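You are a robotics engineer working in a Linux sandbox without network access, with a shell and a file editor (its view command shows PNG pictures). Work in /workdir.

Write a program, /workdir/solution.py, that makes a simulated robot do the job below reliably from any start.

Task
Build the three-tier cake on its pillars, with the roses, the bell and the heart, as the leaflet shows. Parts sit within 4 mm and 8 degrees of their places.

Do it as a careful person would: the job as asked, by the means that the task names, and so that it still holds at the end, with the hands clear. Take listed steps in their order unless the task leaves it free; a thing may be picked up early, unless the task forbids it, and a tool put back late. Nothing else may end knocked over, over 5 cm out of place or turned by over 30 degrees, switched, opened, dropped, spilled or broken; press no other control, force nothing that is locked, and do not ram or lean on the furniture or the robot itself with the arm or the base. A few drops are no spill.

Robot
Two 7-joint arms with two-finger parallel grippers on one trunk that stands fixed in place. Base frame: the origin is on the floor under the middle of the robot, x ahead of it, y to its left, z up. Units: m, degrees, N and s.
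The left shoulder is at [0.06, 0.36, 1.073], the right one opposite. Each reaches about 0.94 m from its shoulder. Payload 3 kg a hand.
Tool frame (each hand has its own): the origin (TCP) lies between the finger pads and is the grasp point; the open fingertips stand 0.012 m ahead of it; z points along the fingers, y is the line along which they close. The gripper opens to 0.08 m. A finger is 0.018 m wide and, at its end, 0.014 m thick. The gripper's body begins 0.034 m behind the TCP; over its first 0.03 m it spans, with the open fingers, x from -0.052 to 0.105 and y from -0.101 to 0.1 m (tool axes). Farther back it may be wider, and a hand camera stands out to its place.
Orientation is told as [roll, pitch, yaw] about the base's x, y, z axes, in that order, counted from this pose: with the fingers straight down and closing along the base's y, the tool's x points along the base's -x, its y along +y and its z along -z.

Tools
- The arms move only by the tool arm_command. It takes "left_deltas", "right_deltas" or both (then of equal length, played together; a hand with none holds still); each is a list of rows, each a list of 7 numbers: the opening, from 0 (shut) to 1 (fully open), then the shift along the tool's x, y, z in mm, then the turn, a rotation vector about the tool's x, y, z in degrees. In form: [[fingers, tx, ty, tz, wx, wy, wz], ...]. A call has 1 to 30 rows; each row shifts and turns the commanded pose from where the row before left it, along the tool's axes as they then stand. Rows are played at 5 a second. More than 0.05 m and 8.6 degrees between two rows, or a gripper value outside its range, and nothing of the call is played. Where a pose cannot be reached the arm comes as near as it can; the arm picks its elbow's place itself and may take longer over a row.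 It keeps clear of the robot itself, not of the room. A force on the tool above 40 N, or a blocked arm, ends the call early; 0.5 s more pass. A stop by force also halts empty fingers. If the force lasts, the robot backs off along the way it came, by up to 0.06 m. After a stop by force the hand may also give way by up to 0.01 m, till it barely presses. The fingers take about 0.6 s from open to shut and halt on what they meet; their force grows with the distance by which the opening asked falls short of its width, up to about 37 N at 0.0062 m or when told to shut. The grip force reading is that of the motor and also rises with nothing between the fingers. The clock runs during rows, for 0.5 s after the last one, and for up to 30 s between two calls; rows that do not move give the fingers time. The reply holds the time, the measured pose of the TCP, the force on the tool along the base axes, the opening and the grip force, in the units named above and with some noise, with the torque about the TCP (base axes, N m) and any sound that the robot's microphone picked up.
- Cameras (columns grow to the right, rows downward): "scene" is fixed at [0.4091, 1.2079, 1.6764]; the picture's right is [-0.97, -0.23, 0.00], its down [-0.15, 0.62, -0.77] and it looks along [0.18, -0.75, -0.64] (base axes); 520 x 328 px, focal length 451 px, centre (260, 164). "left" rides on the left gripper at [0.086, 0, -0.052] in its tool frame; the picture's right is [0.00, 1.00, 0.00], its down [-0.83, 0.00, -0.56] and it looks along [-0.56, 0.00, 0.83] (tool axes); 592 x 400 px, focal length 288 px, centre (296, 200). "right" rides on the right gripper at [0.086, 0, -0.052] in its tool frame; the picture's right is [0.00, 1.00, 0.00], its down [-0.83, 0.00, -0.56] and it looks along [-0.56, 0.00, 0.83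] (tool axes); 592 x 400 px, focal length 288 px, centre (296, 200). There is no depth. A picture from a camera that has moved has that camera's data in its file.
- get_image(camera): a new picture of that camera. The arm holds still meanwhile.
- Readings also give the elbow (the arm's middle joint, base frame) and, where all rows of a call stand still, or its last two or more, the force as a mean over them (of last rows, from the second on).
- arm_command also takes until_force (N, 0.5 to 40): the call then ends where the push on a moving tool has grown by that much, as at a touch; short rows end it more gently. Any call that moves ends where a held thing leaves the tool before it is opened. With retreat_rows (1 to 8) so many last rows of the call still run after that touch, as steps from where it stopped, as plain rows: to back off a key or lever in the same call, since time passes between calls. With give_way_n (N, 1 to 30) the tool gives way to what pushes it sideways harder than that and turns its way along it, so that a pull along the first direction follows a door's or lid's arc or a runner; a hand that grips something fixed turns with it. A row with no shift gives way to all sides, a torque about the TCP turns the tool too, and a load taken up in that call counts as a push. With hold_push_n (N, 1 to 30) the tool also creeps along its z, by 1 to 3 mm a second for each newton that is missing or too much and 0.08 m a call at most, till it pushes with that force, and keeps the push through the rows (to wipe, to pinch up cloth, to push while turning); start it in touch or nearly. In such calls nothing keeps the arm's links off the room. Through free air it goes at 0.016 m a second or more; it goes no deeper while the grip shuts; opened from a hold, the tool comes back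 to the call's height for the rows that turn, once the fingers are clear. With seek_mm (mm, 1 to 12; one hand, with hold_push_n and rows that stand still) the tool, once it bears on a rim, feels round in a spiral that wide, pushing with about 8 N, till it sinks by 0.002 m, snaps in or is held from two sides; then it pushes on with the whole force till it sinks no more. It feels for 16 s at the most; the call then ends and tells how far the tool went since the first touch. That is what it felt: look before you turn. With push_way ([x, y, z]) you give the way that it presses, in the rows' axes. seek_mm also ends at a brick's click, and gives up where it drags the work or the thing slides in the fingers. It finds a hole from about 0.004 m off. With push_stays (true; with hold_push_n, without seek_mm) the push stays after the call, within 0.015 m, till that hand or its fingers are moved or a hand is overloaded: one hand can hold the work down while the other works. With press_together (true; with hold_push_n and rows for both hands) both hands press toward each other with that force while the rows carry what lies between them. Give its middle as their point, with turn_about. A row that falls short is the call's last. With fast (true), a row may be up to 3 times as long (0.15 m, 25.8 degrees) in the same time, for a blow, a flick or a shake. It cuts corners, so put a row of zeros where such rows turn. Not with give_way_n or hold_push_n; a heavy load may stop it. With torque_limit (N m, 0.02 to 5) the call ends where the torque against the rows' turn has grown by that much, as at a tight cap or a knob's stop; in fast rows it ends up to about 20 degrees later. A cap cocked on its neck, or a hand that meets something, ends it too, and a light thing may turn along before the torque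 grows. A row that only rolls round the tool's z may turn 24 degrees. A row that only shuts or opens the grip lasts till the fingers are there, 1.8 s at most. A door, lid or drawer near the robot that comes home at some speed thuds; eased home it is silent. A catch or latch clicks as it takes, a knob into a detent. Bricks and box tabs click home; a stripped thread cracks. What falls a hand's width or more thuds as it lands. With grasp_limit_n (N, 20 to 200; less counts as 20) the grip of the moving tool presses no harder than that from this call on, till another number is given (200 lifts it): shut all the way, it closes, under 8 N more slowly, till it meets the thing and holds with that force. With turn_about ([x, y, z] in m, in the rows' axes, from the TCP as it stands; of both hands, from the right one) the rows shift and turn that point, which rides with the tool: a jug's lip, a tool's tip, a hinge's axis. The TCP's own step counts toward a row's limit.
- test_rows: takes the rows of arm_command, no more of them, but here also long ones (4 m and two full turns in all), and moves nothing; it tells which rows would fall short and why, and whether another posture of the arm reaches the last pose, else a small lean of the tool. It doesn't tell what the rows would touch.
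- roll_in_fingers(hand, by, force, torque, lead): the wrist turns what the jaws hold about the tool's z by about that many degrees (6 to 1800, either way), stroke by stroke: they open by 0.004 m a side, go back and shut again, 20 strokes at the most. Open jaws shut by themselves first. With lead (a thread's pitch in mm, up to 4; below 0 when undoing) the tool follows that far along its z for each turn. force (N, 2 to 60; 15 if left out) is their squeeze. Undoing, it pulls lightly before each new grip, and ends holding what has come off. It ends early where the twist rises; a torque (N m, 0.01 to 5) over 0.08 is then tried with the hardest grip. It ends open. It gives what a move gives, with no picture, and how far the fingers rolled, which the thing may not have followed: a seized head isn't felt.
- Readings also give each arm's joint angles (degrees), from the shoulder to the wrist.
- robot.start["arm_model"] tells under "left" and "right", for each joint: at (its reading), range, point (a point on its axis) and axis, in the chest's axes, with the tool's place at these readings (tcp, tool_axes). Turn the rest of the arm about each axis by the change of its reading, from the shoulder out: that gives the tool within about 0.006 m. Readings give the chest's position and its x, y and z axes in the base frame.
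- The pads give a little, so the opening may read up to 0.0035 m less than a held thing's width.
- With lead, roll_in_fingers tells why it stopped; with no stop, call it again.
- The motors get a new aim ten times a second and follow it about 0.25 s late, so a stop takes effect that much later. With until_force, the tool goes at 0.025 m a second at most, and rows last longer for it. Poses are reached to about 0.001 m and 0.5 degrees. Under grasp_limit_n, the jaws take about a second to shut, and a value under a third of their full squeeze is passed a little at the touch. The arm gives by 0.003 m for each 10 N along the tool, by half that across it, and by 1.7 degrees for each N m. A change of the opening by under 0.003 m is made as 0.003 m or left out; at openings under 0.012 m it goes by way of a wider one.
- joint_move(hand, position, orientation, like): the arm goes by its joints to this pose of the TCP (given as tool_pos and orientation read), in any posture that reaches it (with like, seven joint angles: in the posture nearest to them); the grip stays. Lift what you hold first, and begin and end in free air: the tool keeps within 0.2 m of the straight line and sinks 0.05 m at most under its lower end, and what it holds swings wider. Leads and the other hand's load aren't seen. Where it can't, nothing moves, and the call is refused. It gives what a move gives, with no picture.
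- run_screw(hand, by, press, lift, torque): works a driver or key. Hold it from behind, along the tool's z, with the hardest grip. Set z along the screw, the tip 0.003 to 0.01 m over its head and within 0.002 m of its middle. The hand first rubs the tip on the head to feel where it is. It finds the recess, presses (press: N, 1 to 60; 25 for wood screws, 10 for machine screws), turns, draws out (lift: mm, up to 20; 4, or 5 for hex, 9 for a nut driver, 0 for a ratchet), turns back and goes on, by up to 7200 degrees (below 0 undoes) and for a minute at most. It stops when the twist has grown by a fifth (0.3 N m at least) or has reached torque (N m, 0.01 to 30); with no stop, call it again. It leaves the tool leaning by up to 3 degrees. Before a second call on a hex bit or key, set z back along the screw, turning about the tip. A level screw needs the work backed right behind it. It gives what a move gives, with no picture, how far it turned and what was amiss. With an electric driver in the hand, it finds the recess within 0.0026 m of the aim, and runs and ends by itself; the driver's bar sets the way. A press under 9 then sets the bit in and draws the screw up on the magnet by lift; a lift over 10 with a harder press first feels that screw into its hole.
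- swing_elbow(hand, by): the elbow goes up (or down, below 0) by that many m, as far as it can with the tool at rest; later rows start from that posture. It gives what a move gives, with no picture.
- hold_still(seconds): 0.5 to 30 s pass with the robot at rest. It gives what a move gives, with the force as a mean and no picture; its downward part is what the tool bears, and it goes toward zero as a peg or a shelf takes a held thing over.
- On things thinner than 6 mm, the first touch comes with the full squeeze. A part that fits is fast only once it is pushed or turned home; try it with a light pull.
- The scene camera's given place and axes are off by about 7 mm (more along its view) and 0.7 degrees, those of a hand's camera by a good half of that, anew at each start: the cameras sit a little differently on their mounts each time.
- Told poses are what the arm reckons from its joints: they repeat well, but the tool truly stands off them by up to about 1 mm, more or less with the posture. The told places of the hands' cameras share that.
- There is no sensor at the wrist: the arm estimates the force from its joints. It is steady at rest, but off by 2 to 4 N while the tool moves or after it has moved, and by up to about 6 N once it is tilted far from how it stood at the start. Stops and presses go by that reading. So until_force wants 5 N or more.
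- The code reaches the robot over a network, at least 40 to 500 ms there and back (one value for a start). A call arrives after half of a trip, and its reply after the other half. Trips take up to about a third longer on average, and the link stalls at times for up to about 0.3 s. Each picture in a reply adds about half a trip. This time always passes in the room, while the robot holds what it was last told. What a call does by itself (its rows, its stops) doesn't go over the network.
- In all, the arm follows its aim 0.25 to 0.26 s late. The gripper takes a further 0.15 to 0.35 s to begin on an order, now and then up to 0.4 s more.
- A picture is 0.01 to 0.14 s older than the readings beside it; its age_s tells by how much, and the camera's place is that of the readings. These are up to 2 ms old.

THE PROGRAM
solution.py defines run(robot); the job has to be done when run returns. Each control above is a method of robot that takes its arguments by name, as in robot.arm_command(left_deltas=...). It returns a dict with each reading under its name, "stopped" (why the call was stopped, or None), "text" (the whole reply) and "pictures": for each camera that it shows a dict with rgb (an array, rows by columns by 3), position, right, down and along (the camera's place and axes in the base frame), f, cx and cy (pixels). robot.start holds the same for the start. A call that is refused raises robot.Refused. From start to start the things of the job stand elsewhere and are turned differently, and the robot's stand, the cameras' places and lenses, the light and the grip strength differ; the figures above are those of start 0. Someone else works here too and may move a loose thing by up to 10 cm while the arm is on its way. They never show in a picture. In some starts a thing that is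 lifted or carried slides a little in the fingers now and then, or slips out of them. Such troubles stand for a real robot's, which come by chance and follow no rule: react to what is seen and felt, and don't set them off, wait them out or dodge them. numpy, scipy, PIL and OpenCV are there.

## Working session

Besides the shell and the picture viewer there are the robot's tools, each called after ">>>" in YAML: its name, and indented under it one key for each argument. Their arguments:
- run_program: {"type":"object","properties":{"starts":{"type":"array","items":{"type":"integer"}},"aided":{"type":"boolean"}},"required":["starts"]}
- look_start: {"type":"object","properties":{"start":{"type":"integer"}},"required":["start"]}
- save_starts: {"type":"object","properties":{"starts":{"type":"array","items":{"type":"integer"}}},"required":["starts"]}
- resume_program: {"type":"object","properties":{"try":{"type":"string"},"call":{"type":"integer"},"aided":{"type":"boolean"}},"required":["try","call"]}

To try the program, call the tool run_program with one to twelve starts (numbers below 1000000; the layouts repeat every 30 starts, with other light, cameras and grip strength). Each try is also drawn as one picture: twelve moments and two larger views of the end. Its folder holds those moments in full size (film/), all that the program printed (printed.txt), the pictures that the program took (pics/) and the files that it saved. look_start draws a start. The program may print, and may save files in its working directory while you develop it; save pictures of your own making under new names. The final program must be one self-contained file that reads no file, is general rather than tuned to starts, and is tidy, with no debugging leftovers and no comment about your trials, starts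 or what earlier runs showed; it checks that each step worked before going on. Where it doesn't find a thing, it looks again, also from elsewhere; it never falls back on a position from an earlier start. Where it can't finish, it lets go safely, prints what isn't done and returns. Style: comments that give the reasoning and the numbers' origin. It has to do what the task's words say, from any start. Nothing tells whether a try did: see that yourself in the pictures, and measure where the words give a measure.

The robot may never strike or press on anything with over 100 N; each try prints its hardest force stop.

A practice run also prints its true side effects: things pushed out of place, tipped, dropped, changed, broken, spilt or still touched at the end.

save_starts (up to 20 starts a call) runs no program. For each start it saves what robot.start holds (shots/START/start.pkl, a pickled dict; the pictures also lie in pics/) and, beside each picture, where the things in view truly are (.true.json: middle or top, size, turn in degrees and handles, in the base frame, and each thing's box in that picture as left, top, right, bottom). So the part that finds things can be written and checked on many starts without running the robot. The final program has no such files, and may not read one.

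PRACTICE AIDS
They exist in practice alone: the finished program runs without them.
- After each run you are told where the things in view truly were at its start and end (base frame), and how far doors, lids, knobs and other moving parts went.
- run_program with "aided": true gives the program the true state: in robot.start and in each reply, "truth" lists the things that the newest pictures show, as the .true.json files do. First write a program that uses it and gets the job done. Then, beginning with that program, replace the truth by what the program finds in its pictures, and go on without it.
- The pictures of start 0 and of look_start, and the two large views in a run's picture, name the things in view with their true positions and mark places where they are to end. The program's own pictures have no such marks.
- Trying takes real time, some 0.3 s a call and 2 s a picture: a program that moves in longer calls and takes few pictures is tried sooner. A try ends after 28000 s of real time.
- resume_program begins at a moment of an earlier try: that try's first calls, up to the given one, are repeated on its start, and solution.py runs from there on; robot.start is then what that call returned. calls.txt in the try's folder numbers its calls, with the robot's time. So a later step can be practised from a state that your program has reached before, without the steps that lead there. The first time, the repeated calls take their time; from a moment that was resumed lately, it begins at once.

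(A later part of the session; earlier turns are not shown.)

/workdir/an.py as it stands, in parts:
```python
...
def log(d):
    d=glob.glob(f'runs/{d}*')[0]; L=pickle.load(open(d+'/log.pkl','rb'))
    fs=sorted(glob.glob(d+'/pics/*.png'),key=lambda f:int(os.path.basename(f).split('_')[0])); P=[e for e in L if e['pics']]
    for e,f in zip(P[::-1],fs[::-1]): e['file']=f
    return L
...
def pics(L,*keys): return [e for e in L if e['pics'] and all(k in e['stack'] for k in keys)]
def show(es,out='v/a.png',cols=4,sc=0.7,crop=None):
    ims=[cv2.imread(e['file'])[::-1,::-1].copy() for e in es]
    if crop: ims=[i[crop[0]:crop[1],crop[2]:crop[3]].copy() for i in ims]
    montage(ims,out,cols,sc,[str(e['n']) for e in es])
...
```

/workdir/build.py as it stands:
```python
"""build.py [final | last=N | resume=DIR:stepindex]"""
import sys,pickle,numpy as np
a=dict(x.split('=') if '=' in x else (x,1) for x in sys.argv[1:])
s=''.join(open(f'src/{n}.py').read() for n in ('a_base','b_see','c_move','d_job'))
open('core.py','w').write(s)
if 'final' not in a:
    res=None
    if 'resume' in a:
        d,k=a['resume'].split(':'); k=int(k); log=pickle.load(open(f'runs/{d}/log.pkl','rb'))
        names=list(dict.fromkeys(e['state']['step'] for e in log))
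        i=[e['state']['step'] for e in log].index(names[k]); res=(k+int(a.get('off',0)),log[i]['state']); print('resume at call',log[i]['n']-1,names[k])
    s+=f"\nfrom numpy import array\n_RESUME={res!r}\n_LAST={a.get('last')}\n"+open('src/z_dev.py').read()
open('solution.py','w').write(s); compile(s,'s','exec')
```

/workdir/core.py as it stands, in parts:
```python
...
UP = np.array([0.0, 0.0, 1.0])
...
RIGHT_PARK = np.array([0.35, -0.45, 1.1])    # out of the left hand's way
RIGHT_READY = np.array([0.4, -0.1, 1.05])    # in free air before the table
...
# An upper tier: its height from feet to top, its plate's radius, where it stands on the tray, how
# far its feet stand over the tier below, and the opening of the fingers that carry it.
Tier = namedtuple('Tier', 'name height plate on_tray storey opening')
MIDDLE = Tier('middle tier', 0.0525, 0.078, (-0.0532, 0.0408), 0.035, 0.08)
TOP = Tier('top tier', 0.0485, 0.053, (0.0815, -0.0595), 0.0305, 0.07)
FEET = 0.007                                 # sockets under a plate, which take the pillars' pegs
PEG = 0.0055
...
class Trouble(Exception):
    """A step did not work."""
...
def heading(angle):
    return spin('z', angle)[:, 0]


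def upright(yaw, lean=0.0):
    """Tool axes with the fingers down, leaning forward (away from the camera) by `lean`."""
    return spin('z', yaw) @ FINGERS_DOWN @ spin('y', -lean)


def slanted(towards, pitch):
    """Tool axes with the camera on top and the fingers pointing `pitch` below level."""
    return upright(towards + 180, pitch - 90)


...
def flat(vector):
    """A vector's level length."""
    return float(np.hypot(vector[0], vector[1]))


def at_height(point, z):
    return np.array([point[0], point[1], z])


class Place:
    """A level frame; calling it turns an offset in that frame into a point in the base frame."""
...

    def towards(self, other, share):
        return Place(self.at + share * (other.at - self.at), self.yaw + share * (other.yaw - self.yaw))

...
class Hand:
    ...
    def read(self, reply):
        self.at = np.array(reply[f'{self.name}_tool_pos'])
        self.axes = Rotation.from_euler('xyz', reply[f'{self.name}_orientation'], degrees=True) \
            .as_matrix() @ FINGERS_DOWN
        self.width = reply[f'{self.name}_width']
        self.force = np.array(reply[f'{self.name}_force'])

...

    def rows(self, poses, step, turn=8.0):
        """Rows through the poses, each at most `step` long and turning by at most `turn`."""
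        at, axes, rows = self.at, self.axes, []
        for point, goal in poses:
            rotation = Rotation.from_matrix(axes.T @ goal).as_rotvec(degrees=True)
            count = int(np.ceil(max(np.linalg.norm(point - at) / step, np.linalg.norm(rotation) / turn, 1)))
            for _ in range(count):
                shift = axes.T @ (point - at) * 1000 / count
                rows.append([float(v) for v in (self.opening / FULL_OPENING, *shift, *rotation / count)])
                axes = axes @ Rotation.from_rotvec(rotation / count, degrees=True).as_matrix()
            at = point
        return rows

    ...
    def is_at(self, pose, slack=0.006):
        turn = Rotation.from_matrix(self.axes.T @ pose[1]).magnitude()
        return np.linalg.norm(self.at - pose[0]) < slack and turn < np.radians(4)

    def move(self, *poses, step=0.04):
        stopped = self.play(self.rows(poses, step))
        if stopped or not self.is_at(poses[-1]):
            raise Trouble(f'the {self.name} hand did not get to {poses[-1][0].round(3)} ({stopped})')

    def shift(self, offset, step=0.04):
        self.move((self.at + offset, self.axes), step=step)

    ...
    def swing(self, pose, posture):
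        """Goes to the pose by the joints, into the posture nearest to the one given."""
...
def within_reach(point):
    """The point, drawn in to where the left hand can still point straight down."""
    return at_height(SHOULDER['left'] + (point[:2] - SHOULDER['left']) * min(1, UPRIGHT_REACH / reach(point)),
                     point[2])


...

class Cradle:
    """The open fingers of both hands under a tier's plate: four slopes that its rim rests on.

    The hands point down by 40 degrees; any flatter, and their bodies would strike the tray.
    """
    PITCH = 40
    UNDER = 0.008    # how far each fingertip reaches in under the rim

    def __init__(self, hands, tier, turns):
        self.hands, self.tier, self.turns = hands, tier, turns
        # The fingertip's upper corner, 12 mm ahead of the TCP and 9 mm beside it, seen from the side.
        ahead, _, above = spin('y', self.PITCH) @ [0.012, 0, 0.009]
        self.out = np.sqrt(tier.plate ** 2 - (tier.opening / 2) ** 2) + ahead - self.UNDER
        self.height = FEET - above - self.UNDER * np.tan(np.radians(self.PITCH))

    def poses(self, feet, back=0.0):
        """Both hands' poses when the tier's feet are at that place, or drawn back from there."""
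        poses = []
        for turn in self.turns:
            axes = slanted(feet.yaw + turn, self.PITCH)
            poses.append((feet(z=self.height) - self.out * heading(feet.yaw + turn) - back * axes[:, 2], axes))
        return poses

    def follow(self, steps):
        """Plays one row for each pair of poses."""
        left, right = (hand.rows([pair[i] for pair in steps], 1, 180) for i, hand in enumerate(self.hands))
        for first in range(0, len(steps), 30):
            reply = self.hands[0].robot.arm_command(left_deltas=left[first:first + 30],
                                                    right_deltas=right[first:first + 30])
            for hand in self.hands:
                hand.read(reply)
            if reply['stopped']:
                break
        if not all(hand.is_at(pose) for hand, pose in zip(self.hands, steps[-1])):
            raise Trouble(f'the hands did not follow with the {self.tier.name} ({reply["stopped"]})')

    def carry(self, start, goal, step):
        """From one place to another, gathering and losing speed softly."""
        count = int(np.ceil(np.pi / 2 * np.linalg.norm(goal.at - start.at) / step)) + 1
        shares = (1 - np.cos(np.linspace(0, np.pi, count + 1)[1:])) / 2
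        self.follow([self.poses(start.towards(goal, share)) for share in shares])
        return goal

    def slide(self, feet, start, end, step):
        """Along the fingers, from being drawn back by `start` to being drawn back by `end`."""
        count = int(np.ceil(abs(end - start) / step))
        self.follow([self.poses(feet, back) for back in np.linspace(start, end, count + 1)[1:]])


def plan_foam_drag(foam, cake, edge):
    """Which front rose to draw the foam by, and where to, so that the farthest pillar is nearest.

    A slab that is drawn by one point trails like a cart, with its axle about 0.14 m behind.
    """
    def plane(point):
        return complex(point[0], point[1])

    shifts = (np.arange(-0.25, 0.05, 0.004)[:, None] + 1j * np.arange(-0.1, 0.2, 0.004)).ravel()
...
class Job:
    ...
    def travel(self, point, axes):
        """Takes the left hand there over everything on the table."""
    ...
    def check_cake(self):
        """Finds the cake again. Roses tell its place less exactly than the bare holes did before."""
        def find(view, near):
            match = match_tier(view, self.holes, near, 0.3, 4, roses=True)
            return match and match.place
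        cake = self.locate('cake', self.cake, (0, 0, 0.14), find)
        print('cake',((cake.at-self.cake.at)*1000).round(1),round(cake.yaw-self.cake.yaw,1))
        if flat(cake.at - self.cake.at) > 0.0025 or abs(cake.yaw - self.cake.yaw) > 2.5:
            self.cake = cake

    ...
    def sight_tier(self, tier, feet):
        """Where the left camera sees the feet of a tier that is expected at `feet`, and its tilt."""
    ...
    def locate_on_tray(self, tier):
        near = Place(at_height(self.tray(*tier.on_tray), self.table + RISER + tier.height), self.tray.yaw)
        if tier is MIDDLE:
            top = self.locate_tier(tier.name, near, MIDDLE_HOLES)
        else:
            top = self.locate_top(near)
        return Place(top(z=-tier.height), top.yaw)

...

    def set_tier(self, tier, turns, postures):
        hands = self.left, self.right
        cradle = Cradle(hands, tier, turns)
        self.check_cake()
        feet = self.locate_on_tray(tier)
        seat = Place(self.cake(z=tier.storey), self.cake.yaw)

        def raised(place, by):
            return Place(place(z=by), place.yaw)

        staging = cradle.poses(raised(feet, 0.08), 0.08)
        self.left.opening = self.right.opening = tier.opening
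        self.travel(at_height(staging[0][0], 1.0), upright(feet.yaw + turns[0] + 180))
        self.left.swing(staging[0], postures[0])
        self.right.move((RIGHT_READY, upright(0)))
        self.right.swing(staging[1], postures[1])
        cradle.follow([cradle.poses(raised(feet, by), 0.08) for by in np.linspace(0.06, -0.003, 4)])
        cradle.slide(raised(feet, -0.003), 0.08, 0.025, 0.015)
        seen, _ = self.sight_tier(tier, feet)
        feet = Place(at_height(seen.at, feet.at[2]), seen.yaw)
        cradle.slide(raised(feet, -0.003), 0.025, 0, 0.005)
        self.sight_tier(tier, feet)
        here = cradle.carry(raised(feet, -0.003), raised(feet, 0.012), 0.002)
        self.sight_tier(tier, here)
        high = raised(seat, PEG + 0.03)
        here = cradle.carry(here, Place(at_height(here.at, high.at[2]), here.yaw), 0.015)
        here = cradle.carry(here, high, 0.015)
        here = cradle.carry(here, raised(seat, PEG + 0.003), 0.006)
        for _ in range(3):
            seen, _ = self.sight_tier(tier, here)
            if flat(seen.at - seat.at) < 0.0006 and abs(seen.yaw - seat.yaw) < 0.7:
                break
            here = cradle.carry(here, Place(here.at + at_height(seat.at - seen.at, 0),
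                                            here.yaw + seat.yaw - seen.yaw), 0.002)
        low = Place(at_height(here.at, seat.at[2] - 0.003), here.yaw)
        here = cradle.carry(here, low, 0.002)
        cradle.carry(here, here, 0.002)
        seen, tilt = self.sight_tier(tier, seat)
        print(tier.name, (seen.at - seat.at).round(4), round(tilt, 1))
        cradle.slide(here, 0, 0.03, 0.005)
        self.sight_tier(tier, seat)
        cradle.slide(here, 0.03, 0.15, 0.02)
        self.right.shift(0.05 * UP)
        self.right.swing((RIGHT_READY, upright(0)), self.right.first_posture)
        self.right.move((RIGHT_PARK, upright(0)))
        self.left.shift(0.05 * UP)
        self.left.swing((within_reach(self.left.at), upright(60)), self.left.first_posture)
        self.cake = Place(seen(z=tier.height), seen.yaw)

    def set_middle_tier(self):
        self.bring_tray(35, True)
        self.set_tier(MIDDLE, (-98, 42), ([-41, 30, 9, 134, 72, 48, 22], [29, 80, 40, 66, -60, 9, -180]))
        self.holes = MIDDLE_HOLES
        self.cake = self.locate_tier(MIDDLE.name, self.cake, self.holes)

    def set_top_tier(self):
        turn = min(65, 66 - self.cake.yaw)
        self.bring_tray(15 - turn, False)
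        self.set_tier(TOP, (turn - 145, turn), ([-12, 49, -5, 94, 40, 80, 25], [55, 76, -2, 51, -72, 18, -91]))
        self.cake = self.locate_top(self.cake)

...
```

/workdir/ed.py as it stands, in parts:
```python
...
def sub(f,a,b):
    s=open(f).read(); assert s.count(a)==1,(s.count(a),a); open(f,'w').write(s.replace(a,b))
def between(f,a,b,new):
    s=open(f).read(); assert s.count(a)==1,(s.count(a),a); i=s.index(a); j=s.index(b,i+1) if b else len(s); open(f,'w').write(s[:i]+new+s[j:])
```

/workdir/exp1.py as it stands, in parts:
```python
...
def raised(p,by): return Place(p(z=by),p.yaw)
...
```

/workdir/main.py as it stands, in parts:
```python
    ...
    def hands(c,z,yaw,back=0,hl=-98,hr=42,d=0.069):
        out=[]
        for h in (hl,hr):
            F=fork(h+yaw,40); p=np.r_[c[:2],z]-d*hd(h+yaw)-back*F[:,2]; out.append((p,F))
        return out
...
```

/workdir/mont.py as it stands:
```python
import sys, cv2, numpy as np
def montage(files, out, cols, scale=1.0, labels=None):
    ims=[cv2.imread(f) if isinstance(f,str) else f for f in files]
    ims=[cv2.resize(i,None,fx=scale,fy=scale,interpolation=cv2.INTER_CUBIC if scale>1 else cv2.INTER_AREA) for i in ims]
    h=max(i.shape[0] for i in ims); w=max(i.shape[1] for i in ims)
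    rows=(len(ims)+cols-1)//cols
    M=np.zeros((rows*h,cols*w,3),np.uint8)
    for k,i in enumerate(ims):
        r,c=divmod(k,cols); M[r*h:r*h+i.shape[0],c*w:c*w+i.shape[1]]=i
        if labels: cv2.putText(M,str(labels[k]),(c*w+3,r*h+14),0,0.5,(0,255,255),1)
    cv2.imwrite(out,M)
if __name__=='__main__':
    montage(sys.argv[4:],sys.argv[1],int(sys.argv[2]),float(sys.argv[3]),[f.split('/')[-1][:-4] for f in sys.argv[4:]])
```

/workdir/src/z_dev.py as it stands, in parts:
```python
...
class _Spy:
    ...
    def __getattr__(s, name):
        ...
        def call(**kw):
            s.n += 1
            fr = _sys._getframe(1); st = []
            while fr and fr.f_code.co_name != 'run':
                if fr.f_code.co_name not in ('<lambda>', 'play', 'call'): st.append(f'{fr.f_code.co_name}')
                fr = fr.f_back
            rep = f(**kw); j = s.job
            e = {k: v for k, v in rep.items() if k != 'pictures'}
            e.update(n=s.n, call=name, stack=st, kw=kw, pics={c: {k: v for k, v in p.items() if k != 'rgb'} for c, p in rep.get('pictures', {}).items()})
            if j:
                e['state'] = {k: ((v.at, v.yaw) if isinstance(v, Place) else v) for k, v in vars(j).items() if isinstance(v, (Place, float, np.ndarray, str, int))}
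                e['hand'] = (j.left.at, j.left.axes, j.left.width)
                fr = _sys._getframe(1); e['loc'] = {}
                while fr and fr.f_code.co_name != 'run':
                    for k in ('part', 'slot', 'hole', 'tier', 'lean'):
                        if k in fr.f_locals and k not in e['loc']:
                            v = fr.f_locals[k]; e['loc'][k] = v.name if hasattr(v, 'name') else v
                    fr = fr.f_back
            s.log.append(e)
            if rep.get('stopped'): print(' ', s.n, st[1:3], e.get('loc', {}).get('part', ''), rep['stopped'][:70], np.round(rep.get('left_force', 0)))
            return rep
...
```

```bash
cd /workdir; cat src/b_see.py; cat exp1.py; cat an.py; cat ed.py
```

```text
# ---------------------------------------------------------------- seeing

class View:
    """A picture with its camera, corrected by `mount`: shift, rotation vector and focal factor."""

    def __init__(self, picture, mount):
        self.picture, self.rgb = picture, picture['rgb']
        u, _, vt = np.linalg.svd(np.array([picture[k] for k in ('right', 'down', 'along')]).T)
        self.at = np.array(picture['position']) + u @ vt @ mount[:3]
        self.axes = u @ vt @ Rotation.from_rotvec(mount[3:6]).as_matrix()
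        self.focal = picture['f'] * (1 + mount[6])
        self.middle = np.array([picture['cx'], picture['cy']]) - 0.5    # pixel centres are whole

    def pixels(self, points):
        seen = (points - self.at) @ self.axes
        return seen[..., :2] / np.maximum(seen[..., 2:], 1e-4) * self.focal + self.middle

    def shows(self, points, margin=3):
        pixels = self.pixels(points)
        return ((pixels > margin) & (pixels < np.array(self.rgb.shape[1::-1]) - margin)).all(-1)

    def to_level(self, points, z):
        """Slides points along their lines of sight to the height z."""
        sight = points - self.at
        return self.at + sight * (z - self.at[2]) / sight[..., 2:]

    def sample(self, image, points):
        pixels = self.pixels(points)
        return map_coordinates(image, [pixels[..., 1], pixels[..., 0]], order=1, mode='nearest')

    def plan(self, image, place, half, cell):
        """The image as if seen from straight above, on the level square about `place`.

        Rows run along the place's x. Also gives each cell's point; unseen cells are black.
        """
        steps = np.arange(-round(half / cell), round(half / cell) + 1) * cell
        grid = place.at + steps[:, None, None] * heading(place.yaw) \
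            + steps[None, :, None] * heading(place.yaw + 90)
        pixels = np.clip(self.pixels(grid), -10, 1e4).astype(np.float32)
        return cv2.remap(image, pixels[..., 0], pixels[..., 1], cv2.INTER_LINEAR), grid

    def brightness(self):
        return self.rgb.astype(np.float32).mean(2)

    def colour(self, mark):
        """Where the picture is pink, yellow or (for None) blue, in any of the light's casts."""
        soft = cv2.GaussianBlur(self.rgb.astype(np.float32), (0, 0), 0.7)
        hue, saturation, value = cv2.split(cv2.cvtColor(soft, cv2.COLOR_RGB2HSV))
        middle, spread, least = {PINK: (345, 25, 0.25), YELLOW: (45, 22, 0.45), None: (208, 22, 0.2)}[mark]
        return ((abs(wrapped(hue - middle)) < spread) & (saturation > least) & (value > 14)).astype(np.float32)


def blobs(mask, grid, smallest, largest):
    """The centres and radii of the roundish patches in a plan's mask."""
    cell = flat(grid[1, 0] - grid[0, 0])
    count, labels, stats, _ = cv2.connectedComponentsWithStats(mask.astype(np.uint8))
    for label in range(1, count):
        left, top, width, height, area = stats[label]
        radius = cell * np.sqrt(area / np.pi)
        if smallest < radius < largest and area > 0.45 * max(width, height) ** 2:
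            box = np.s_[top:top + height, left:left + width]
            yield grid[box][labels[box] == label].mean(0), radius


def trace_rim(view, brightness, centre, radius):
    """Fits a circle to a dark patch's rim. None unless that is round, as an unhidden hole's is."""
    angles = np.radians(np.arange(0, 360, 12))
    spokes = np.c_[np.cos(angles), np.sin(angles), 0 * angles]
    pixel = np.linalg.norm(centre - view.at) / view.focal
    terms = np.c_[spokes[:, :2], np.ones(len(spokes))]
    for _ in range(3):
        band = 0.0007 + 2 * pixel
        radii = np.linspace(max(radius - band, 0.3 * radius), radius + band, 40)
        rise = np.diff(view.sample(brightness, centre + spokes[:, None] * radii[:, None]), axis=1)
        weight = np.maximum(rise, 0) ** 2 + 1e-9
        rim = weight @ (radii[1:] + radii[:-1]) / 2 / weight.sum(1)
        fit = np.linalg.lstsq(terms, rim, rcond=None)[0]
        centre, radius = centre + [fit[0], fit[1], 0], fit[2]
    if np.std(terms @ fit - rim) < 0.0001 + 0.25 * pixel and view.shows(centre + spokes * radius).all():
        return centre, radius
    return None


def find_holes(view, around, half):
    """Rows of (x, y, z, mark, radius) for the holes in a level surface through `around`."""
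    brightness = view.brightness()
    plan, grid = view.plan(brightness, Place(around, 0), half, 0.0006)
    # Closing over 17 mm fills the holes but keeps the soft, wide shadows of the hand.
    ground = cv2.morphologyEx(cv2.GaussianBlur(plan, (0, 0), 1), cv2.MORPH_CLOSE, np.ones((29, 29)))
    holes = []
    for centre, radius in blobs((plan < 0.7 * ground) & (ground > 45), grid, 0.0015, 0.008):
        rim = trace_rim(view, brightness, centre, radius)
        if rim and 0.002 < rim[1] < 0.007:
            holes.append((*rim[0], SMALL if rim[1] < 0.0042 else LARGE, rim[1]))
    return np.array(holes).reshape(-1, 5)


def find_roses(view, around, half):
    """Rows like those of find_holes for the heads of roses whose tips are at the height of `around`."""
    roses = []
    for mark, part in ((PINK, LARGE_ROSE), (YELLOW, SMALL_ROSE)):
        plan, grid = view.plan(view.colour(mark), Place(around + UP * ROSE_MIDDLE[mark], 0), half, 0.0008)
        solid = cv2.morphologyEx((plan > 0.5).astype(np.uint8), cv2.MORPH_CLOSE, np.ones((5, 5)))
        for centre, radius in blobs(solid, grid, 0.42 * part.width, 0.68 * part.width):
            if view.shows(Place(centre, 0).points(radius * np.r_[np.eye(2), -np.eye(2)]), 0).all():
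                roses.append((*centre, mark, radius))
    return np.array(roses).reshape(-1, 5)


Match = namedtuple('Match', 'place seen known error')


def matches(marks, pattern, z, slack):
    """Every way to lay the pattern on two or more of the marks, those with the most marks first."""
    seen, known = marks[:, 0] + 1j * marks[:, 1], pattern[:, 0] + 1j * pattern[:, 1]
    alike = marks[:, 3, None] == pattern[:, 2]
    spans = known[None] - known[:, None]
    found = {}
    for i, j in combinations(range(len(seen)), 2):
        span = seen[j] - seen[i]
        fitting = np.outer(alike[i], alike[j]) & (abs(abs(spans) - abs(span)) < slack) & (spans != 0)
        for a, b in np.argwhere(fitting):
            laid = (known - (known[a] + known[b]) / 2) * np.exp(1j * np.angle(span / spans[a, b]))
            pairs = np.argwhere(alike & (abs(laid + (seen[i] + seen[j]) / 2 - seen[:, None]) < slack))
            found[pairs.tobytes()] = pairs.T
    result = []
    for which, whose in found.values():
        p, q = seen[which], known[whose]
        turn = np.exp(1j * np.angle(np.vdot(q - q.mean(), p - p.mean())))
        centre = p.mean() - turn * q.mean()
        place = Place([centre.real, centre.imag, z], np.angle(turn, deg=True))
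        result.append(Match(place, marks[which, :3], pattern[whose], np.std(centre + turn * q - p)))
    return sorted(result, key=lambda match: (-len(match.seen), match.error))


def match_tier(view, pattern, near, half, least, roses=False):
    """The tier's marks in a view. They repeat every 90 degrees: takes the turn nearest to `near`."""
    marks = find_holes(view, near.at, half)
    if roses:
        marks = np.vstack([marks, find_roses(view, near.at - UP * LARGE_ROSE.depth, half)])
    for match in matches(marks, pattern, near.at[2], 0.004):
        match.place.yaw = near.yaw + wrapped(match.place.yaw - near.yaw)
        if len(match.seen) >= least and abs(match.place.yaw - near.yaw) <= 45:
            return match
    return None


def tier_in_space(view, match):
    """The place of a tier's top and its upward axis, from the perspective of its holes alone."""
    pixels = view.pixels(match.seen)

    def misfit(guess):
        axes = Rotation.from_euler('zxy', guess[3:], degrees=True).as_matrix()
        points = guess[:3] / 1000 + match.known[:, :2] @ axes[:, :2].T
        return np.r_[(view.pixels(points) - pixels).ravel(), 0.03 * guess[4:]]    # near level

    fit = least_squares(misfit, np.r_[match.place.at * 1000, match.place.yaw, 0, 0]).x
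    return Place(fit[:3] / 1000, fit[3]), Rotation.from_euler('zxy', fit[3:], degrees=True).apply(UP)


def calibrate(sightings, bottom):
    """The camera's mount and the bottom tier's place that explain the holes in all views best."""
    def misfit(guess):
        place = Place(guess[7:10], np.degrees(guess[10]))
        errors = [(View(view.picture, guess[:7]).pixels(place.points(match.known))
                   - view.pixels(match.seen)).ravel() for view, match in sightings]
        # A hand's camera is told to sit within about 4 mm and 0.4 degrees; 0.4 px is the noise.
        return np.concatenate(errors + [0.4 * guess[:7] / ([0.004] * 3 + [0.007] * 3 + [0.005])])

    fit = least_squares(misfit, np.r_[np.zeros(7), bottom.at, np.radians(bottom.yaw)], x_scale=0.01)
    return fit.x[:7], Place(fit.x[7:10], np.degrees(fit.x[10])), np.sqrt(np.mean(fit.fun ** 2))


def match_foam(view, near, half):
    """The foam's place from its roses and empty holes, or None."""
    marks = np.vstack([find_holes(view, near.at, half), find_roses(view, near.at - UP * FOAM_DEPTH, half)])
    blue = view.colour(None)
    # The marks lie on an even grid, so a match may be off by a row or a column. The right one has
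    # blue just inside the foam's outline and none well outside it.
    square = np.array([(x, y) for x in np.linspace(-1, 1, 9) for y in np.linspace(-1, 1, 9)])
    square = square[abs(square).max(1) == 1]
    best, found = 0, None
    for match in matches(marks, FOAM_MARKS, near.at[2], 0.0035)[:40]:
        inside, outside = (match.place.points(square * (FOAM_HALF + rim)) for rim in (-0.012, 0.03))
        agree = view.sample(blue, inside)[view.shows(inside)].sum() \
            - view.sample(blue, outside)[view.shows(outside)].sum()
        if len(match.seen) >= 5 and agree >= 8 and len(match.seen) + agree > best:
            best, found = len(match.seen) + agree, match
    return found


def find_table_edge(view, near):
    """The x of the table's front edge, where the grey top gives way to the dark floor, or None."""
    plan, grid = view.plan(view.brightness(), Place(near, 0), 0.12, 0.001)
    strip = plan[:, 80:160]
    level = np.log(np.median(strip, axis=1) + 1)
    seen = (strip > 0).all(1)
    drops = [(np.median(level[i + 4:i + 24]) - np.median(level[i - 24:i - 4]), i)
             for i in range(24, len(level) - 24) if seen[i - 24:i + 24].all()]
    if not drops or max(drops)[0] < 0.35:
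        return None
    rows = np.array([i for drop, i in drops if drop > 0.8 * max(drops)[0]])
    return grid[rows[np.argmax(level[rows + 1] - level[rows - 1])], 0, 0]


def find_tray(view, near, reach, turn):
    """The tray's place within `reach` and `turn` of `near`, by the bright line of its rim, or None."""
    brightness = np.log(view.brightness() + 10)

    def best(around, yaw, reach, cell):
        plan, grid = view.plan(brightness, Place(around, yaw), TRAY_HALF[0] + reach + 0.01, cell)
        middle, spread = len(plan) // 2, round(reach / cell)
        sides = np.round((TRAY_HALF - 0.0013) / cell).astype(int)    # the wall is 2.6 mm thick
        score = []
        for axis in (0, 1):
            image = plan if axis == 0 else plan.T
            # A line that is brighter than what lies 4 mm to both sides of it.
            beside = np.maximum(*(np.roll(image, way * round(0.004 / cell), 0) for way in (1, -1)))
            line = cv2.blur(np.clip(image - beside, 0, 0.3), (2 * sides[1 - axis] - round(0.02 / cell) | 1, 1))
            for way in (1, -1):
                side = np.roll(line, way * sides[axis], 0)[(slice(middle - spread, middle + spread + 1),) * 2]
                score.append(side if axis == 0 else side.T)
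        total = np.sqrt(np.maximum(score, 0)).mean(0) ** 2    # four faint sides beat one bright one
        i, j = np.unravel_index(np.argmax(total), total.shape)
        return total[i, j], yaw, grid[middle - spread + i, middle - spread + j]

    def search(around, yaws, reach, cell):
        return max((best(around, yaw, reach, cell) for yaw in yaws), key=lambda found: found[0])

    _, yaw, centre = search(near.at, near.yaw + np.arange(-turn, turn + 0.1, 1.0), reach, 0.002)
    score, yaw, centre = search(centre, yaw + np.arange(-1.2, 1.3, 0.2), 0.004, 0.001)
    find_tray.score = score
    return Place(centre, yaw) if score > 0.04 else None


class Cr:
    def __init__(s,job,tier,turns,g,a):
        s.hands=job.left,job.right; s.tier,s.turns,s.g,s.a=tier,turns,g,a; s.r=job.robot
        for h in s.hands: h.opening=g
    def poses(s,feet,pitch=40,back=0,inn=0):
        out=[]
        for t in s.turns:
            ax=slanted(feet.yaw+t,pitch); rim=np.sqrt(s.tier.plate**2-s.g**2/4)-inn
            out.append((feet(z=FEET)-rim*heading(feet.yaw+t)-ax@[0.009,0,0.012-s.a+back],ax))
        return out
    def go(s,feet,n,pitch=40,back=0,inn=0):
        f0,p0,b0,i0=s.st; s.st=(feet,pitch,back,inn)
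        for h,p in zip(s.hands,s.last): h.at,h.axes=p
        steps=[s.poses(f0.towards(feet,k),p0+(pitch-p0)*k,b0+(back-b0)*k,i0+(inn-i0)*k) for k in np.linspace(0,1,n+1)[1:]]
        l,r=(h.rows([p[i] for p in steps],1,180) for i,h in enumerate(s.hands)); s.last=steps[-1]
        for i in range(0,n,30):
            rep=s.r.arm_command(left_deltas=l[i:i+30],right_deltas=r[i:i+30])
            if rep['stopped']: print('STOP',rep['stopped'][:80])
        for h in s.hands: h.read(rep)
        s.rep=rep
    def show(s,tag):
        t=[t for t in s.rep['truth'] if t['name']==s.tier.name.replace(' ',' cake ')][0]; f=s.st[0]
        print(tag,((t['centre']-f(z=s.tier.height/2))*1000).round(),round(t['yaw']+90-f.yaw),'tilt',t['tilt'],'err',[round(1000*np.linalg.norm(h.at-p[0]),1) for h,p in zip(s.hands,s.last)],np.round(s.rep['right_joint angles']).astype(int),np.round(s.rep['left_joint angles']).astype(int)[[3,5]])
        return Place(at_height(t['centre'],0.768),t['yaw']+90)
def raised(p,by): return Place(p(z=by),p.yaw)
def run(robot):
    job=Job(robot); feet=Place([0.586,0.337,0.768],-47); seat=Place([0.715,0.184,0.9255],3); job.look()
    first=True
    for turns,g,a,pitch,n in CONF:
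        c=Cr(job,TOP,turns,g,a); c.st=(raised(feet,0.08),40,0.08,0); c.last=c.poses(*c.st); print(turns,g,a,pitch,n)
        job.left.swing(c.last[0],[-12,49,-5,94,40,80,25]); job.right.swing(c.last[1],[55,76,-2,51,-72,18,-91])
        c.go(raised(feet,-0.002),5,40,0.08); c.go(raised(feet,-0.002),6,40,0.02); c.go(raised(feet,-0.002),5); job.look()
        c.go(raised(feet,0.012),12); c.show('lift'); up=Place(at_height(feet.at,0.96),feet.yaw)
        c.go(raised(feet,0.06),12,(40+pitch)/2); c.go(up,24,pitch); c.show('up')
        c.go(raised(seat,0.035),n,pitch); c.show('there'); c.go(up,n,pitch); c.show('back')
        c.go(raised(feet,0.06),24,(40+pitch)/2); c.go(raised(feet,0.012),12); c.show('low'); c.go(raised(feet,-0.002),12); feet=c.show('down')
        c.go(c.st[0],8,40,0.08); c.go(raised(c.st[0],0.08),4,40,0.08)
import pickle,glob,os,cv2,numpy as np
from core import *
from mont import montage
np.set_printoptions(precision=4,suppress=True,linewidth=170)
def log(d):
    d=glob.glob(f'runs/{d}*')[0]; L=pickle.load(open(d+'/log.pkl','rb'))
    fs=sorted(glob.glob(d+'/pics/*.png'),key=lambda f:int(os.path.basename(f).split('_')[0])); P=[e for e in L if e['pics']]
    for e,f in zip(P[::-1],fs[::-1]): e['file']=f
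    return L
def view(e):
    c=list(e['pics'])[0]; return View(dict(e['pics'][c],rgb=cv2.imread(e['file'])[...,::-1].copy()),e['state']['mount'])
def pics(L,*keys): return [e for e in L if e['pics'] and all(k in e['stack'] for k in keys)]
def show(es,out='v/a.png',cols=4,sc=0.7,crop=None):
    ims=[cv2.imread(e['file'])[::-1,::-1].copy() for e in es]
    if crop: ims=[i[crop[0]:crop[1],crop[2]:crop[3]].copy() for i in ims]
    montage(ims,out,cols,sc,[str(e['n']) for e in es])
def truth(e,name): return [t for t in e.get('truth',[]) if name in t['name']]
A,B,C,D,Z=[f'/workdir/src/{n}.py' for n in ('a_base','b_see','c_move','d_job','z_dev')]
def sub(f,a,b):
    s=open(f).read(); assert s.count(a)==1,(s.count(a),a); open(f,'w').write(s.replace(a,b))
def between(f,a,b,new):
    s=open(f).read(); assert s.count(a)==1,(s.count(a),a); i=s.index(a); j=s.index(b,i+1) if b else len(s); open(f,'w').write(s[:i]+new+s[j:])
```

```bash
cd /workdir; ls runs; ls v | head -50; ls start0/pics; cat shots/0/pics/*scene*.true.json | head -c 5000
```

```text
003_start0
004_start0
005_start0
006_start0
007_start1
008_start0
009_start2
009_start3
009_start4
009_start5
009_start6
009_start7
010_start0
011_start0
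012_start0
013_start0
014_start0
015_start0
016_start0
017_start0
018_start0
019_start0
020_start0
021_start0
022_start0
023_start0
024_start0
025_start0
003.png
006.png
a.png
b.png
c.png
000_left.json
000_left.png
000_right.json
000_right.png
000_scene.json
000_scene.png
{"time_s": 0.0, "things": [{"name": "bottom cake tier", "centre": [0.716, 0.183, 0.773], "size": [0.24, 0.24, 0.067], "yaw": -87.0, "tilt": 0, "foot_top_z": [0.74, 0.807], "box": [205, 137, 282, 198]}, {"name": "middle cake tier", "centre": [0.647, 0.536, 0.794], "size": [0.156, 0.156, 0.053], "yaw": -89.0, "tilt": 0, "foot_top_z": [0.768, 0.821], "box": [201, 225, 265, 282]}, {"name": "top cake tier", "centre": [0.783, 0.438, 0.792], "size": [0.106, 0.106, 0.049], "yaw": -89.0, "tilt": 0, "foot_top_z": [0.768, 0.817], "box": [175, 198, 214, 233]}, {"name": "large sugar rose", "centre": [0.603, -0.013, 0.766], "size": [0.031, 0.031, 0.043], "yaw": -89.0, "tilt": 2, "foot_top_z": [0.743, 0.788], "box": [286, 127, 296, 135]}, {"name": "small sugar rose", "centre": [0.66, -0.011, 0.764], "size": [0.023, 0.023, 0.04], "yaw": -89.0, "tilt": 0, "foot_top_z": [0.744, 0.784], "box": [271, 126, 278, 133]}, {"name": "short pillar", "centre": [0.776, -0.008, 0.78], "size": [0.017, 0.017, 0.072], "yaw": -89.0, "tilt": 0, "foot_top_z": [0.744, 0.816], "box": [238, 115, 244, 130]}, {"name": "long pillar", "centre": [0.836, -0.007, 0.789], "size": [0.02, 0.02, 0.091], "yaw": -89.0, "tilt": 0, "foot_top_z": [0.744, 0.835], "box": [220, 108, 227, 128]}, {"name": "large sugar rose", "centre": [0.604, -0.075, 0.766], "size": [0.031, 0.031, 0.043], "yaw": -89.0, "tilt": 2, "foot_top_z": [0.743, 0.788], "box": [289, 116, 299, 125]}, {"name": "small sugar rose", "centre": [0.661, -0.073, 0.764], "size": [0.023, 0.023, 0.04],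 "yaw": -89.0, "tilt": 0, "foot_top_z": [0.744, 0.784], "box": [274, 116, 281, 123]}, {"name": "short pillar", "centre": [0.777, -0.07, 0.78], "size": [0.017, 0.017, 0.072], "yaw": -89.0, "tilt": 0, "foot_top_z": [0.744, 0.816], "box": [243, 105, 248, 120]}, {"name": "long pillar", "centre": [0.837, -0.069, 0.789], "size": [0.02, 0.02, 0.091], "yaw": -89.0, "tilt": 0, "foot_top_z": [0.744, 0.835], "box": [225, 99, 232, 118]}, {"name": "large sugar rose", "centre": [0.605, -0.137, 0.766], "size": [0.031, 0.031, 0.043], "yaw": -89.0, "tilt": 2, "foot_top_z": [0.743, 0.788], "box": [292, 107, 302, 115]}, {"name": "small sugar rose", "centre": [0.662, -0.135, 0.764], "size": [0.023, 0.023, 0.04], "yaw": -89.0, "tilt": 0, "foot_top_z": [0.744, 0.784], "box": [278, 106, 284, 113]}, {"name": "short pillar", "centre": [0.778, -0.132, 0.78], "size": [0.017, 0.017, 0.072], "yaw": -89.0, "tilt": 0, "foot_top_z": [0.744, 0.816], "box": [247, 96, 252, 110]}, {"name": "long pillar", "centre": [0.838, -0.131, 0.789], "size": [0.02, 0.02, 0.091], "yaw": -89.0, "tilt": 0, "foot_top_z": [0.744, 0.835], "box": [230, 90, 236, 108]}, {"name": "large sugar rose", "centre": [0.607, -0.199, 0.766], "size": [0.031, 0.031, 0.043], "yaw": -89.0, "tilt": 2, "foot_top_z": [0.743, 0.788], "box": [295, 98, 302, 106]}]}
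```

View /workdir/start0/pics/000_scene.png

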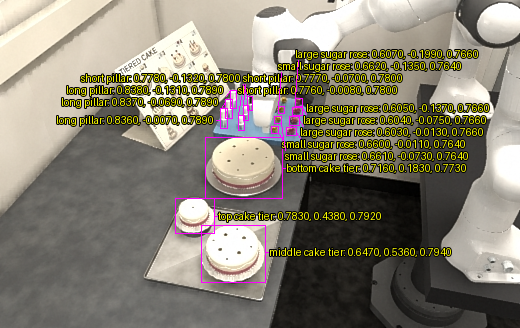

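```bash
cd /workdir; cat > q.py <<'E'
from an import *
for d in ('022','023','024'):
    L=log(d); es=pics(L,'set_top_tier'); print(d,[(e['n'],e['stack'][1]) for e in es])
L=log('024'); es=pics(L,'set_top_tier','sight_tier')+pics(L,'set_middle_tier','sight_tier')[:2]+pics(L,'set_top_tier','locate_top')[:1]
show(es[:6],cols=2,sc=1)
E
python3 q.py
```

```text
022 []
023 []
024 [(260, 'locate'), (268, 'locate'), (270, 'locate'), (272, 'locate'), (279, 'sight_tier'), (281, 'sight_tier'), (283, 'sight_tier'), (287, 'sight_tier')]
```

View /workdir/v/a.png

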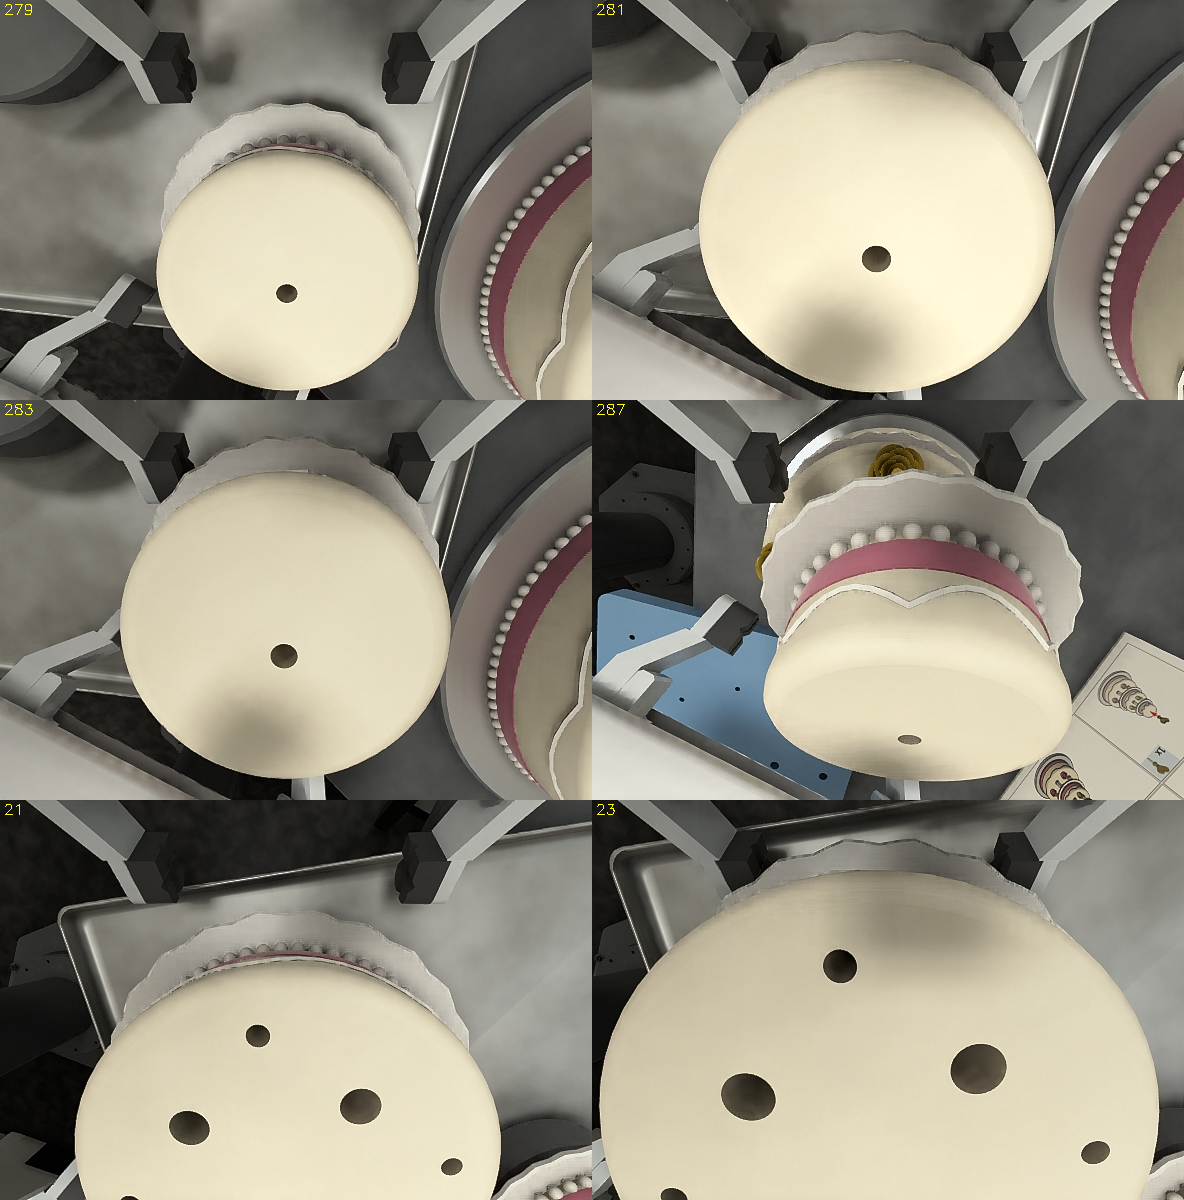

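```bash
cd /workdir; cat > e.py <<'E'
from ed import *
between(C,'class Cradle:','def plan_foam_drag','''class Cradle:
    """The open fingers of both hands under a tier's plate: four slopes that its rim rests on.

    The hands point down by 40 degrees; any flatter, and their bodies would strike the tray. Their
    rows follow on from the poses last asked for, as each correction would jog the tier.
    """
    PITCH = 40

    def __init__(self, hands, tier, turns, feet, back):
        self.hands, self.tier, self.turns = hands, tier, turns
        self.feet, self.back = feet, back
        self.aims = self.poses(feet, back)

    def poses(self, feet, back):
        """Both hands' poses when the tier's feet are at that place, drawn `back` along the fingers."""
        rim = np.sqrt(self.tier.plate ** 2 - (self.tier.opening / 2) ** 2)
        touch = [0.009, 0, 0.012 - self.tier.under + back]    # on a finger's upper face
        poses = []
        for turn in self.turns:
            axes = slanted(feet.yaw + turn, self.PITCH)
            poses.append((feet(z=FEET) - rim * heading(feet.yaw + turn) - axes @ touch, axes))
        return poses

    def play(self, steps):
        """Plays one row for each pair of poses. A tier that is set down ends a call early."""
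        for _ in range(4):
            left, right = (hand.rows([pair[i] for pair in steps], 1, 180, self.aims[i])
                           for i, hand in enumerate(self.hands))
            reply = self.hands[0].robot.arm_command(left_deltas=left, right_deltas=right)
            for hand in self.hands:
                hand.read(reply)
            self.aims = [(hand.at, hand.axes) for hand in self.hands] if reply['stopped'] else steps[-1]
            if not reply['stopped'] or max(np.linalg.norm(hand.force) for hand in self.hands) > 20:
                break
            steps = steps[np.argmin([np.linalg.norm(pair[0][0] - self.aims[0][0]) for pair in steps]):]
        if not all(hand.is_at(pose) for hand, pose in zip(self.hands, steps[-1])):
            raise Trouble(f'the hands did not follow with the {self.tier.name} ({reply["stopped"]})')

    def go(self, feet=None, back=0.0, step=0.006):
        """Each call gathers and loses speed softly; its longest row moves a hand by `step`."""
        start, first_back, feet = self.feet, self.back, feet or self.feet
        length = max(np.linalg.norm(there[0] - here[0])
                     for there, here in zip(self.poses(feet, back), self.poses(start, first_back)))
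        length = max(length, 0.2 * np.radians(abs(feet.yaw - start.yaw)))    # the wrists' way
        count = int(np.pi / 2 * length / step) + 2
        calls = -(-count // 30)
        for call in range(calls):
            shares = (call + (1 - np.cos(np.linspace(0, np.pi, -(-count // calls) + 1)[1:])) / 2) / calls
            self.play([self.poses(start.towards(feet, share), first_back + share * (back - first_back))
                       for share in shares])
        self.feet, self.back = feet, back


''')
sub(C,'''    def rows(self, poses, step, turn=8.0):''','''    def rows(self, poses, step, turn=8.0, start=None):''')
sub(C,'''        at, axes, rows = self.at, self.axes, []''','''        (at, axes), rows = start or (self.at, self.axes), []''')
sub(A,'''# far its feet stand over the tier below, and the opening of the fingers that carry it.
Tier = namedtuple('Tier', 'name height plate on_tray storey opening')
MIDDLE = Tier('middle tier', 0.0525, 0.078, (-0.0532, 0.0408), 0.035, 0.08)
TOP = Tier('top tier', 0.0485, 0.053, (0.0815, -0.0595), 0.0305, 0.07)''','''# far its feet stand over the tier below, the opening of the fingers that carry it, and how much of
# them fits under the plate beside the riser that it stands on.
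Tier = namedtuple('Tier', 'name height plate on_tray storey opening under')
MIDDLE = Tier('middle tier', 0.0525, 0.078, (-0.0532, 0.0408), 0.035, 0.08, 0.016)
TOP = Tier('top tier', 0.0485, 0.053, (0.0815, -0.0595), 0.0305, 0.07, 0.014)''')
sub(A,'''    def towards(self, other, share):''','''    def raised(self, by):
        return Place(self.at + by * UP, self.yaw)

    def towards(self, other, share):''')
between(D,'    def set_tier(self','    def set_middle_tier','''    def set_tier(self, tier, turns, postures):
        self.check_cake()
        feet = self.locate_on_tray(tier)
        seat = self.cake.raised(tier.storey)
        cradle = Cradle((self.left, self.right), tier, turns, feet.raised(0.08), 0.08)
        self.left.opening = self.right.opening = tier.opening
        self.travel(at_height(cradle.aims[0][0], 1.0), upright(feet.yaw + turns[0] + 180))
        self.left.swing(cradle.aims[0], postures[0])
        self.right.move((RIGHT_READY, upright(0)))
        self.right.swing(cradle.aims[1], postures[1])
        cradle.go(feet.raised(-0.002), 0.08, 0.03)
        cradle.go(back=0.03, step=0.02)
        seen, _ = self.sight_tier(tier, feet)
        feet = Place(at_height(seen.at, feet.at[2]), seen.yaw)
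        cradle.go(feet.raised(-0.002))
        self.sight_tier(tier, feet)
        cradle.go(feet.raised(0.012), step=0.002)
        self.sight_tier(tier, cradle.feet)
        high = seat.raised(PEG + 0.03)
        cradle.go(Place(at_height(feet.at, high.at[2]), feet.yaw))
        self.sight_tier(tier, cradle.feet)
        cradle.go(high)
        self.sight_tier(tier, cradle.feet)
        cradle.go(seat.raised(PEG + 0.003), step=0.004)
        for _ in range(3):
            here = cradle.feet
            seen, _ = self.sight_tier(tier, here)
            if flat(seen.at - seat.at) < 0.0006 and abs(seen.yaw - seat.yaw) < 0.7:
                break
            cradle.go(Place(here.at + at_height(seat.at - seen.at, 0), here.yaw + seat.yaw - seen.yaw), step=0.002)
        cradle.go(Place(at_height(cradle.feet.at, seat.at[2] - 0.002), cradle.feet.yaw), step=0.002)
        seen, tilt = self.sight_tier(tier, seat)
        print(tier.name, (seen.at - seat.at).round(4), round(tilt, 1))
        cradle.go(back=0.03)
        self.sight_tier(tier, seat)
        cradle.go(back=0.15, step=0.03)
        self.right.shift(0.05 * UP)
        self.right.swing((RIGHT_READY, upright(0)), self.right.first_posture)
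        self.right.move((RIGHT_PARK, upright(0)))
        self.left.shift(0.05 * UP)
        self.left.swing((within_reach(self.left.at), upright(60)), self.left.first_posture)
        self.cake = Place(seen(z=tier.height), seen.yaw)

''')
sub(D,"(turn - 145, turn)","(-100, turn)")
sub(D,"        print('cake',((cake.at-self.cake.at)*1000).round(1),round(cake.yaw-self.cake.yaw,1))\n","")
sub(Z,"for k in ('part', 'slot', 'hole', 'tier', 'lean'):","if 'cradle' in fr.f_locals: c = fr.f_locals['cradle']; e['cradle'] = (c.feet.at, c.feet.yaw, c.back, c.aims)\n                    for k in ('part', 'slot', 'hole', 'tier', 'lean'):")
sub(Z,"if rep.get('stopped'): print(","if rep.get('stopped') and 'feel' not in st: print(")
E
python3 e.py && python3 build.py; cat t7.py | head -60; cat kin.py
```

```text
from kin import *
from lib0 import fork,hd,rot
lay=pickle.load(open('lay.pkl','rb'))
def P(c,z,h,d): return np.r_[np.array(c)[:2]-d*hd(h)[:2],z]
def gap(tc,psi,C):
    v=np.abs(rot(-psi)[:2,:2]@(np.array(C[:2])-tc))-[0.1475,0.1325]
    return np.linalg.norm(np.maximum(v,0))-0.12
def pose(C,psi,x,off):
    y=0.7
    while gap(np.array([x,y]),psi,C)>0.01: y-=0.001
    return np.array([x,y])+rot(psi)[:2,:2]@off
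Cs=np.array([l['C'][0][:2]+[l['C'][1]] for l in lay]); print(np.round(Cs[np.argsort(Cs[:,1]-0.5*Cs[:,0])[[0,1,-3,-2,-1]]],3), np.argsort(Cs[:,1]-0.5*Cs[:,0]), np.argsort(Cs[:,2]))
print([round(l['M'][1]-l['T'][1]) for l in lay])
lo,hi=np.array(M['right']['range']).T
def show(tag,p,R,likes):
    o=''
    for k in likes:
        q,e=ik('right',p,R,np.array(k,float),1e-4,0.01); o+=f' | {q.round().astype(int).tolist()} e{e:.3f}'
    print(tag,p.round(3),o)
for C in ([0.712,0.235],[0.765,0.182]):
    for psi in (20,35):
        c=pose(C,psi,0.58,[-0.0545,0.0405]); show(f'M{psi}',P(c,0.767,psi+42,0.074),fork(psi+42,40),[[29,80,40,66,-60,9,-180],[63,77,-7,50,82,19,92]])
    for psi in (-25,-35,-50):
        c=pose(C,psi,0.565,[0.0815,-0.0605]); show(f'T{psi}',P(c,0.767,psi+65,0.046),fork(psi+65,40),[[55,76,-2,51,-72,18,-91]])
for C in ([0.765,0.235],[0.712,0.182]):
  for cy in (-15,15):
    show(f'pM{cy}',P(C,0.84,cy+42,0.074),fork(cy+42,40),[[29,80,40,66,-60,9,-180],[63,77,-7,50,82,19,92]])
    show(f'pT{cy}',P(C,0.925,cy+65,0.046),fork(cy+65,40),[[55,76,-2,51,-72,18,-91]])
import numpy as np,pickle
from scipy.spatial.transform import Rotation as Rot
from scipy.optimize import least_squares
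from lib0 import ori,axes
M=pickle.load(open('shots/0/start.pkl','rb'))['arm_model']
CH=np.array([0,0,1.073])
def fk(n,q,pts=False):
    m=M[n]; R=np.eye(3); t=np.zeros(3); P=[]
    for a,p,qi,q0 in zip(m['axis'],m['point'],q,m['at']):
        a=np.array(a);p=np.array(p); P.append(R@p+t+CH)
        Q=Rot.from_rotvec(a/np.linalg.norm(a)*(qi-q0),degrees=True).as_matrix()
        t=t+R@(p-Q@p); R=R@Q
    A=np.array(m['tool_axes']).T
    if pts: return P
    return R@m['tcp']+t+CH,R@A
def ik(n,p,R,q0,w=1e-4,center=0):
    lo,hi=np.array(M[n]['range']).T
    def f(q):
        a,B=fk(n,q); return np.r_[(a-p)*10,Rot.from_matrix(B.T@R).as_rotvec(),w*(q-q0)/57,center*((q-(lo+hi)/2)/((hi-lo)/2))**4]
    r=least_squares(f,np.clip(q0,lo+1,hi-1),bounds=(lo,hi)); return r.x,np.linalg.norm(r.fun[:6])
def sols(n,p,R,k=25):
    lo,hi=np.array(M[n]['range']).T; out=[]; rng=np.random.default_rng(0)
    for i in range(k):
        q,e=ik(n,np.array(p),R,lo+(hi-lo)*rng.uniform(0.15,0.85,7),0,0.01)
        if e<3e-3 and not any(np.abs(q-o).max()<12 for o in out): out.append(q)
    for q in sorted(out,key=lambda q:-min((q-lo).min(),(hi-q).min())):
        P=fk(n,q,True); print('   ',q.round().astype(int).tolist(),'margin',round(min((q-lo).min(),(hi-q).min())),'elbow',P[3].round(2),'wrist',P[4].round(2))
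if __name__=='__main__':
    for s in (1,-1):
        for name,p,z,x in [('pinch',[0.52,0.55,0.776],[1,0,0],[0,s,0]),('mid',[0.65,0.2,0.87],[1,0,0],[0,s,0]),('top',[0.73,0.255,0.95],[0,-1,0],[s,0,0])]:
            print(name,s); sols('left',p,axes(z,x),14)
```

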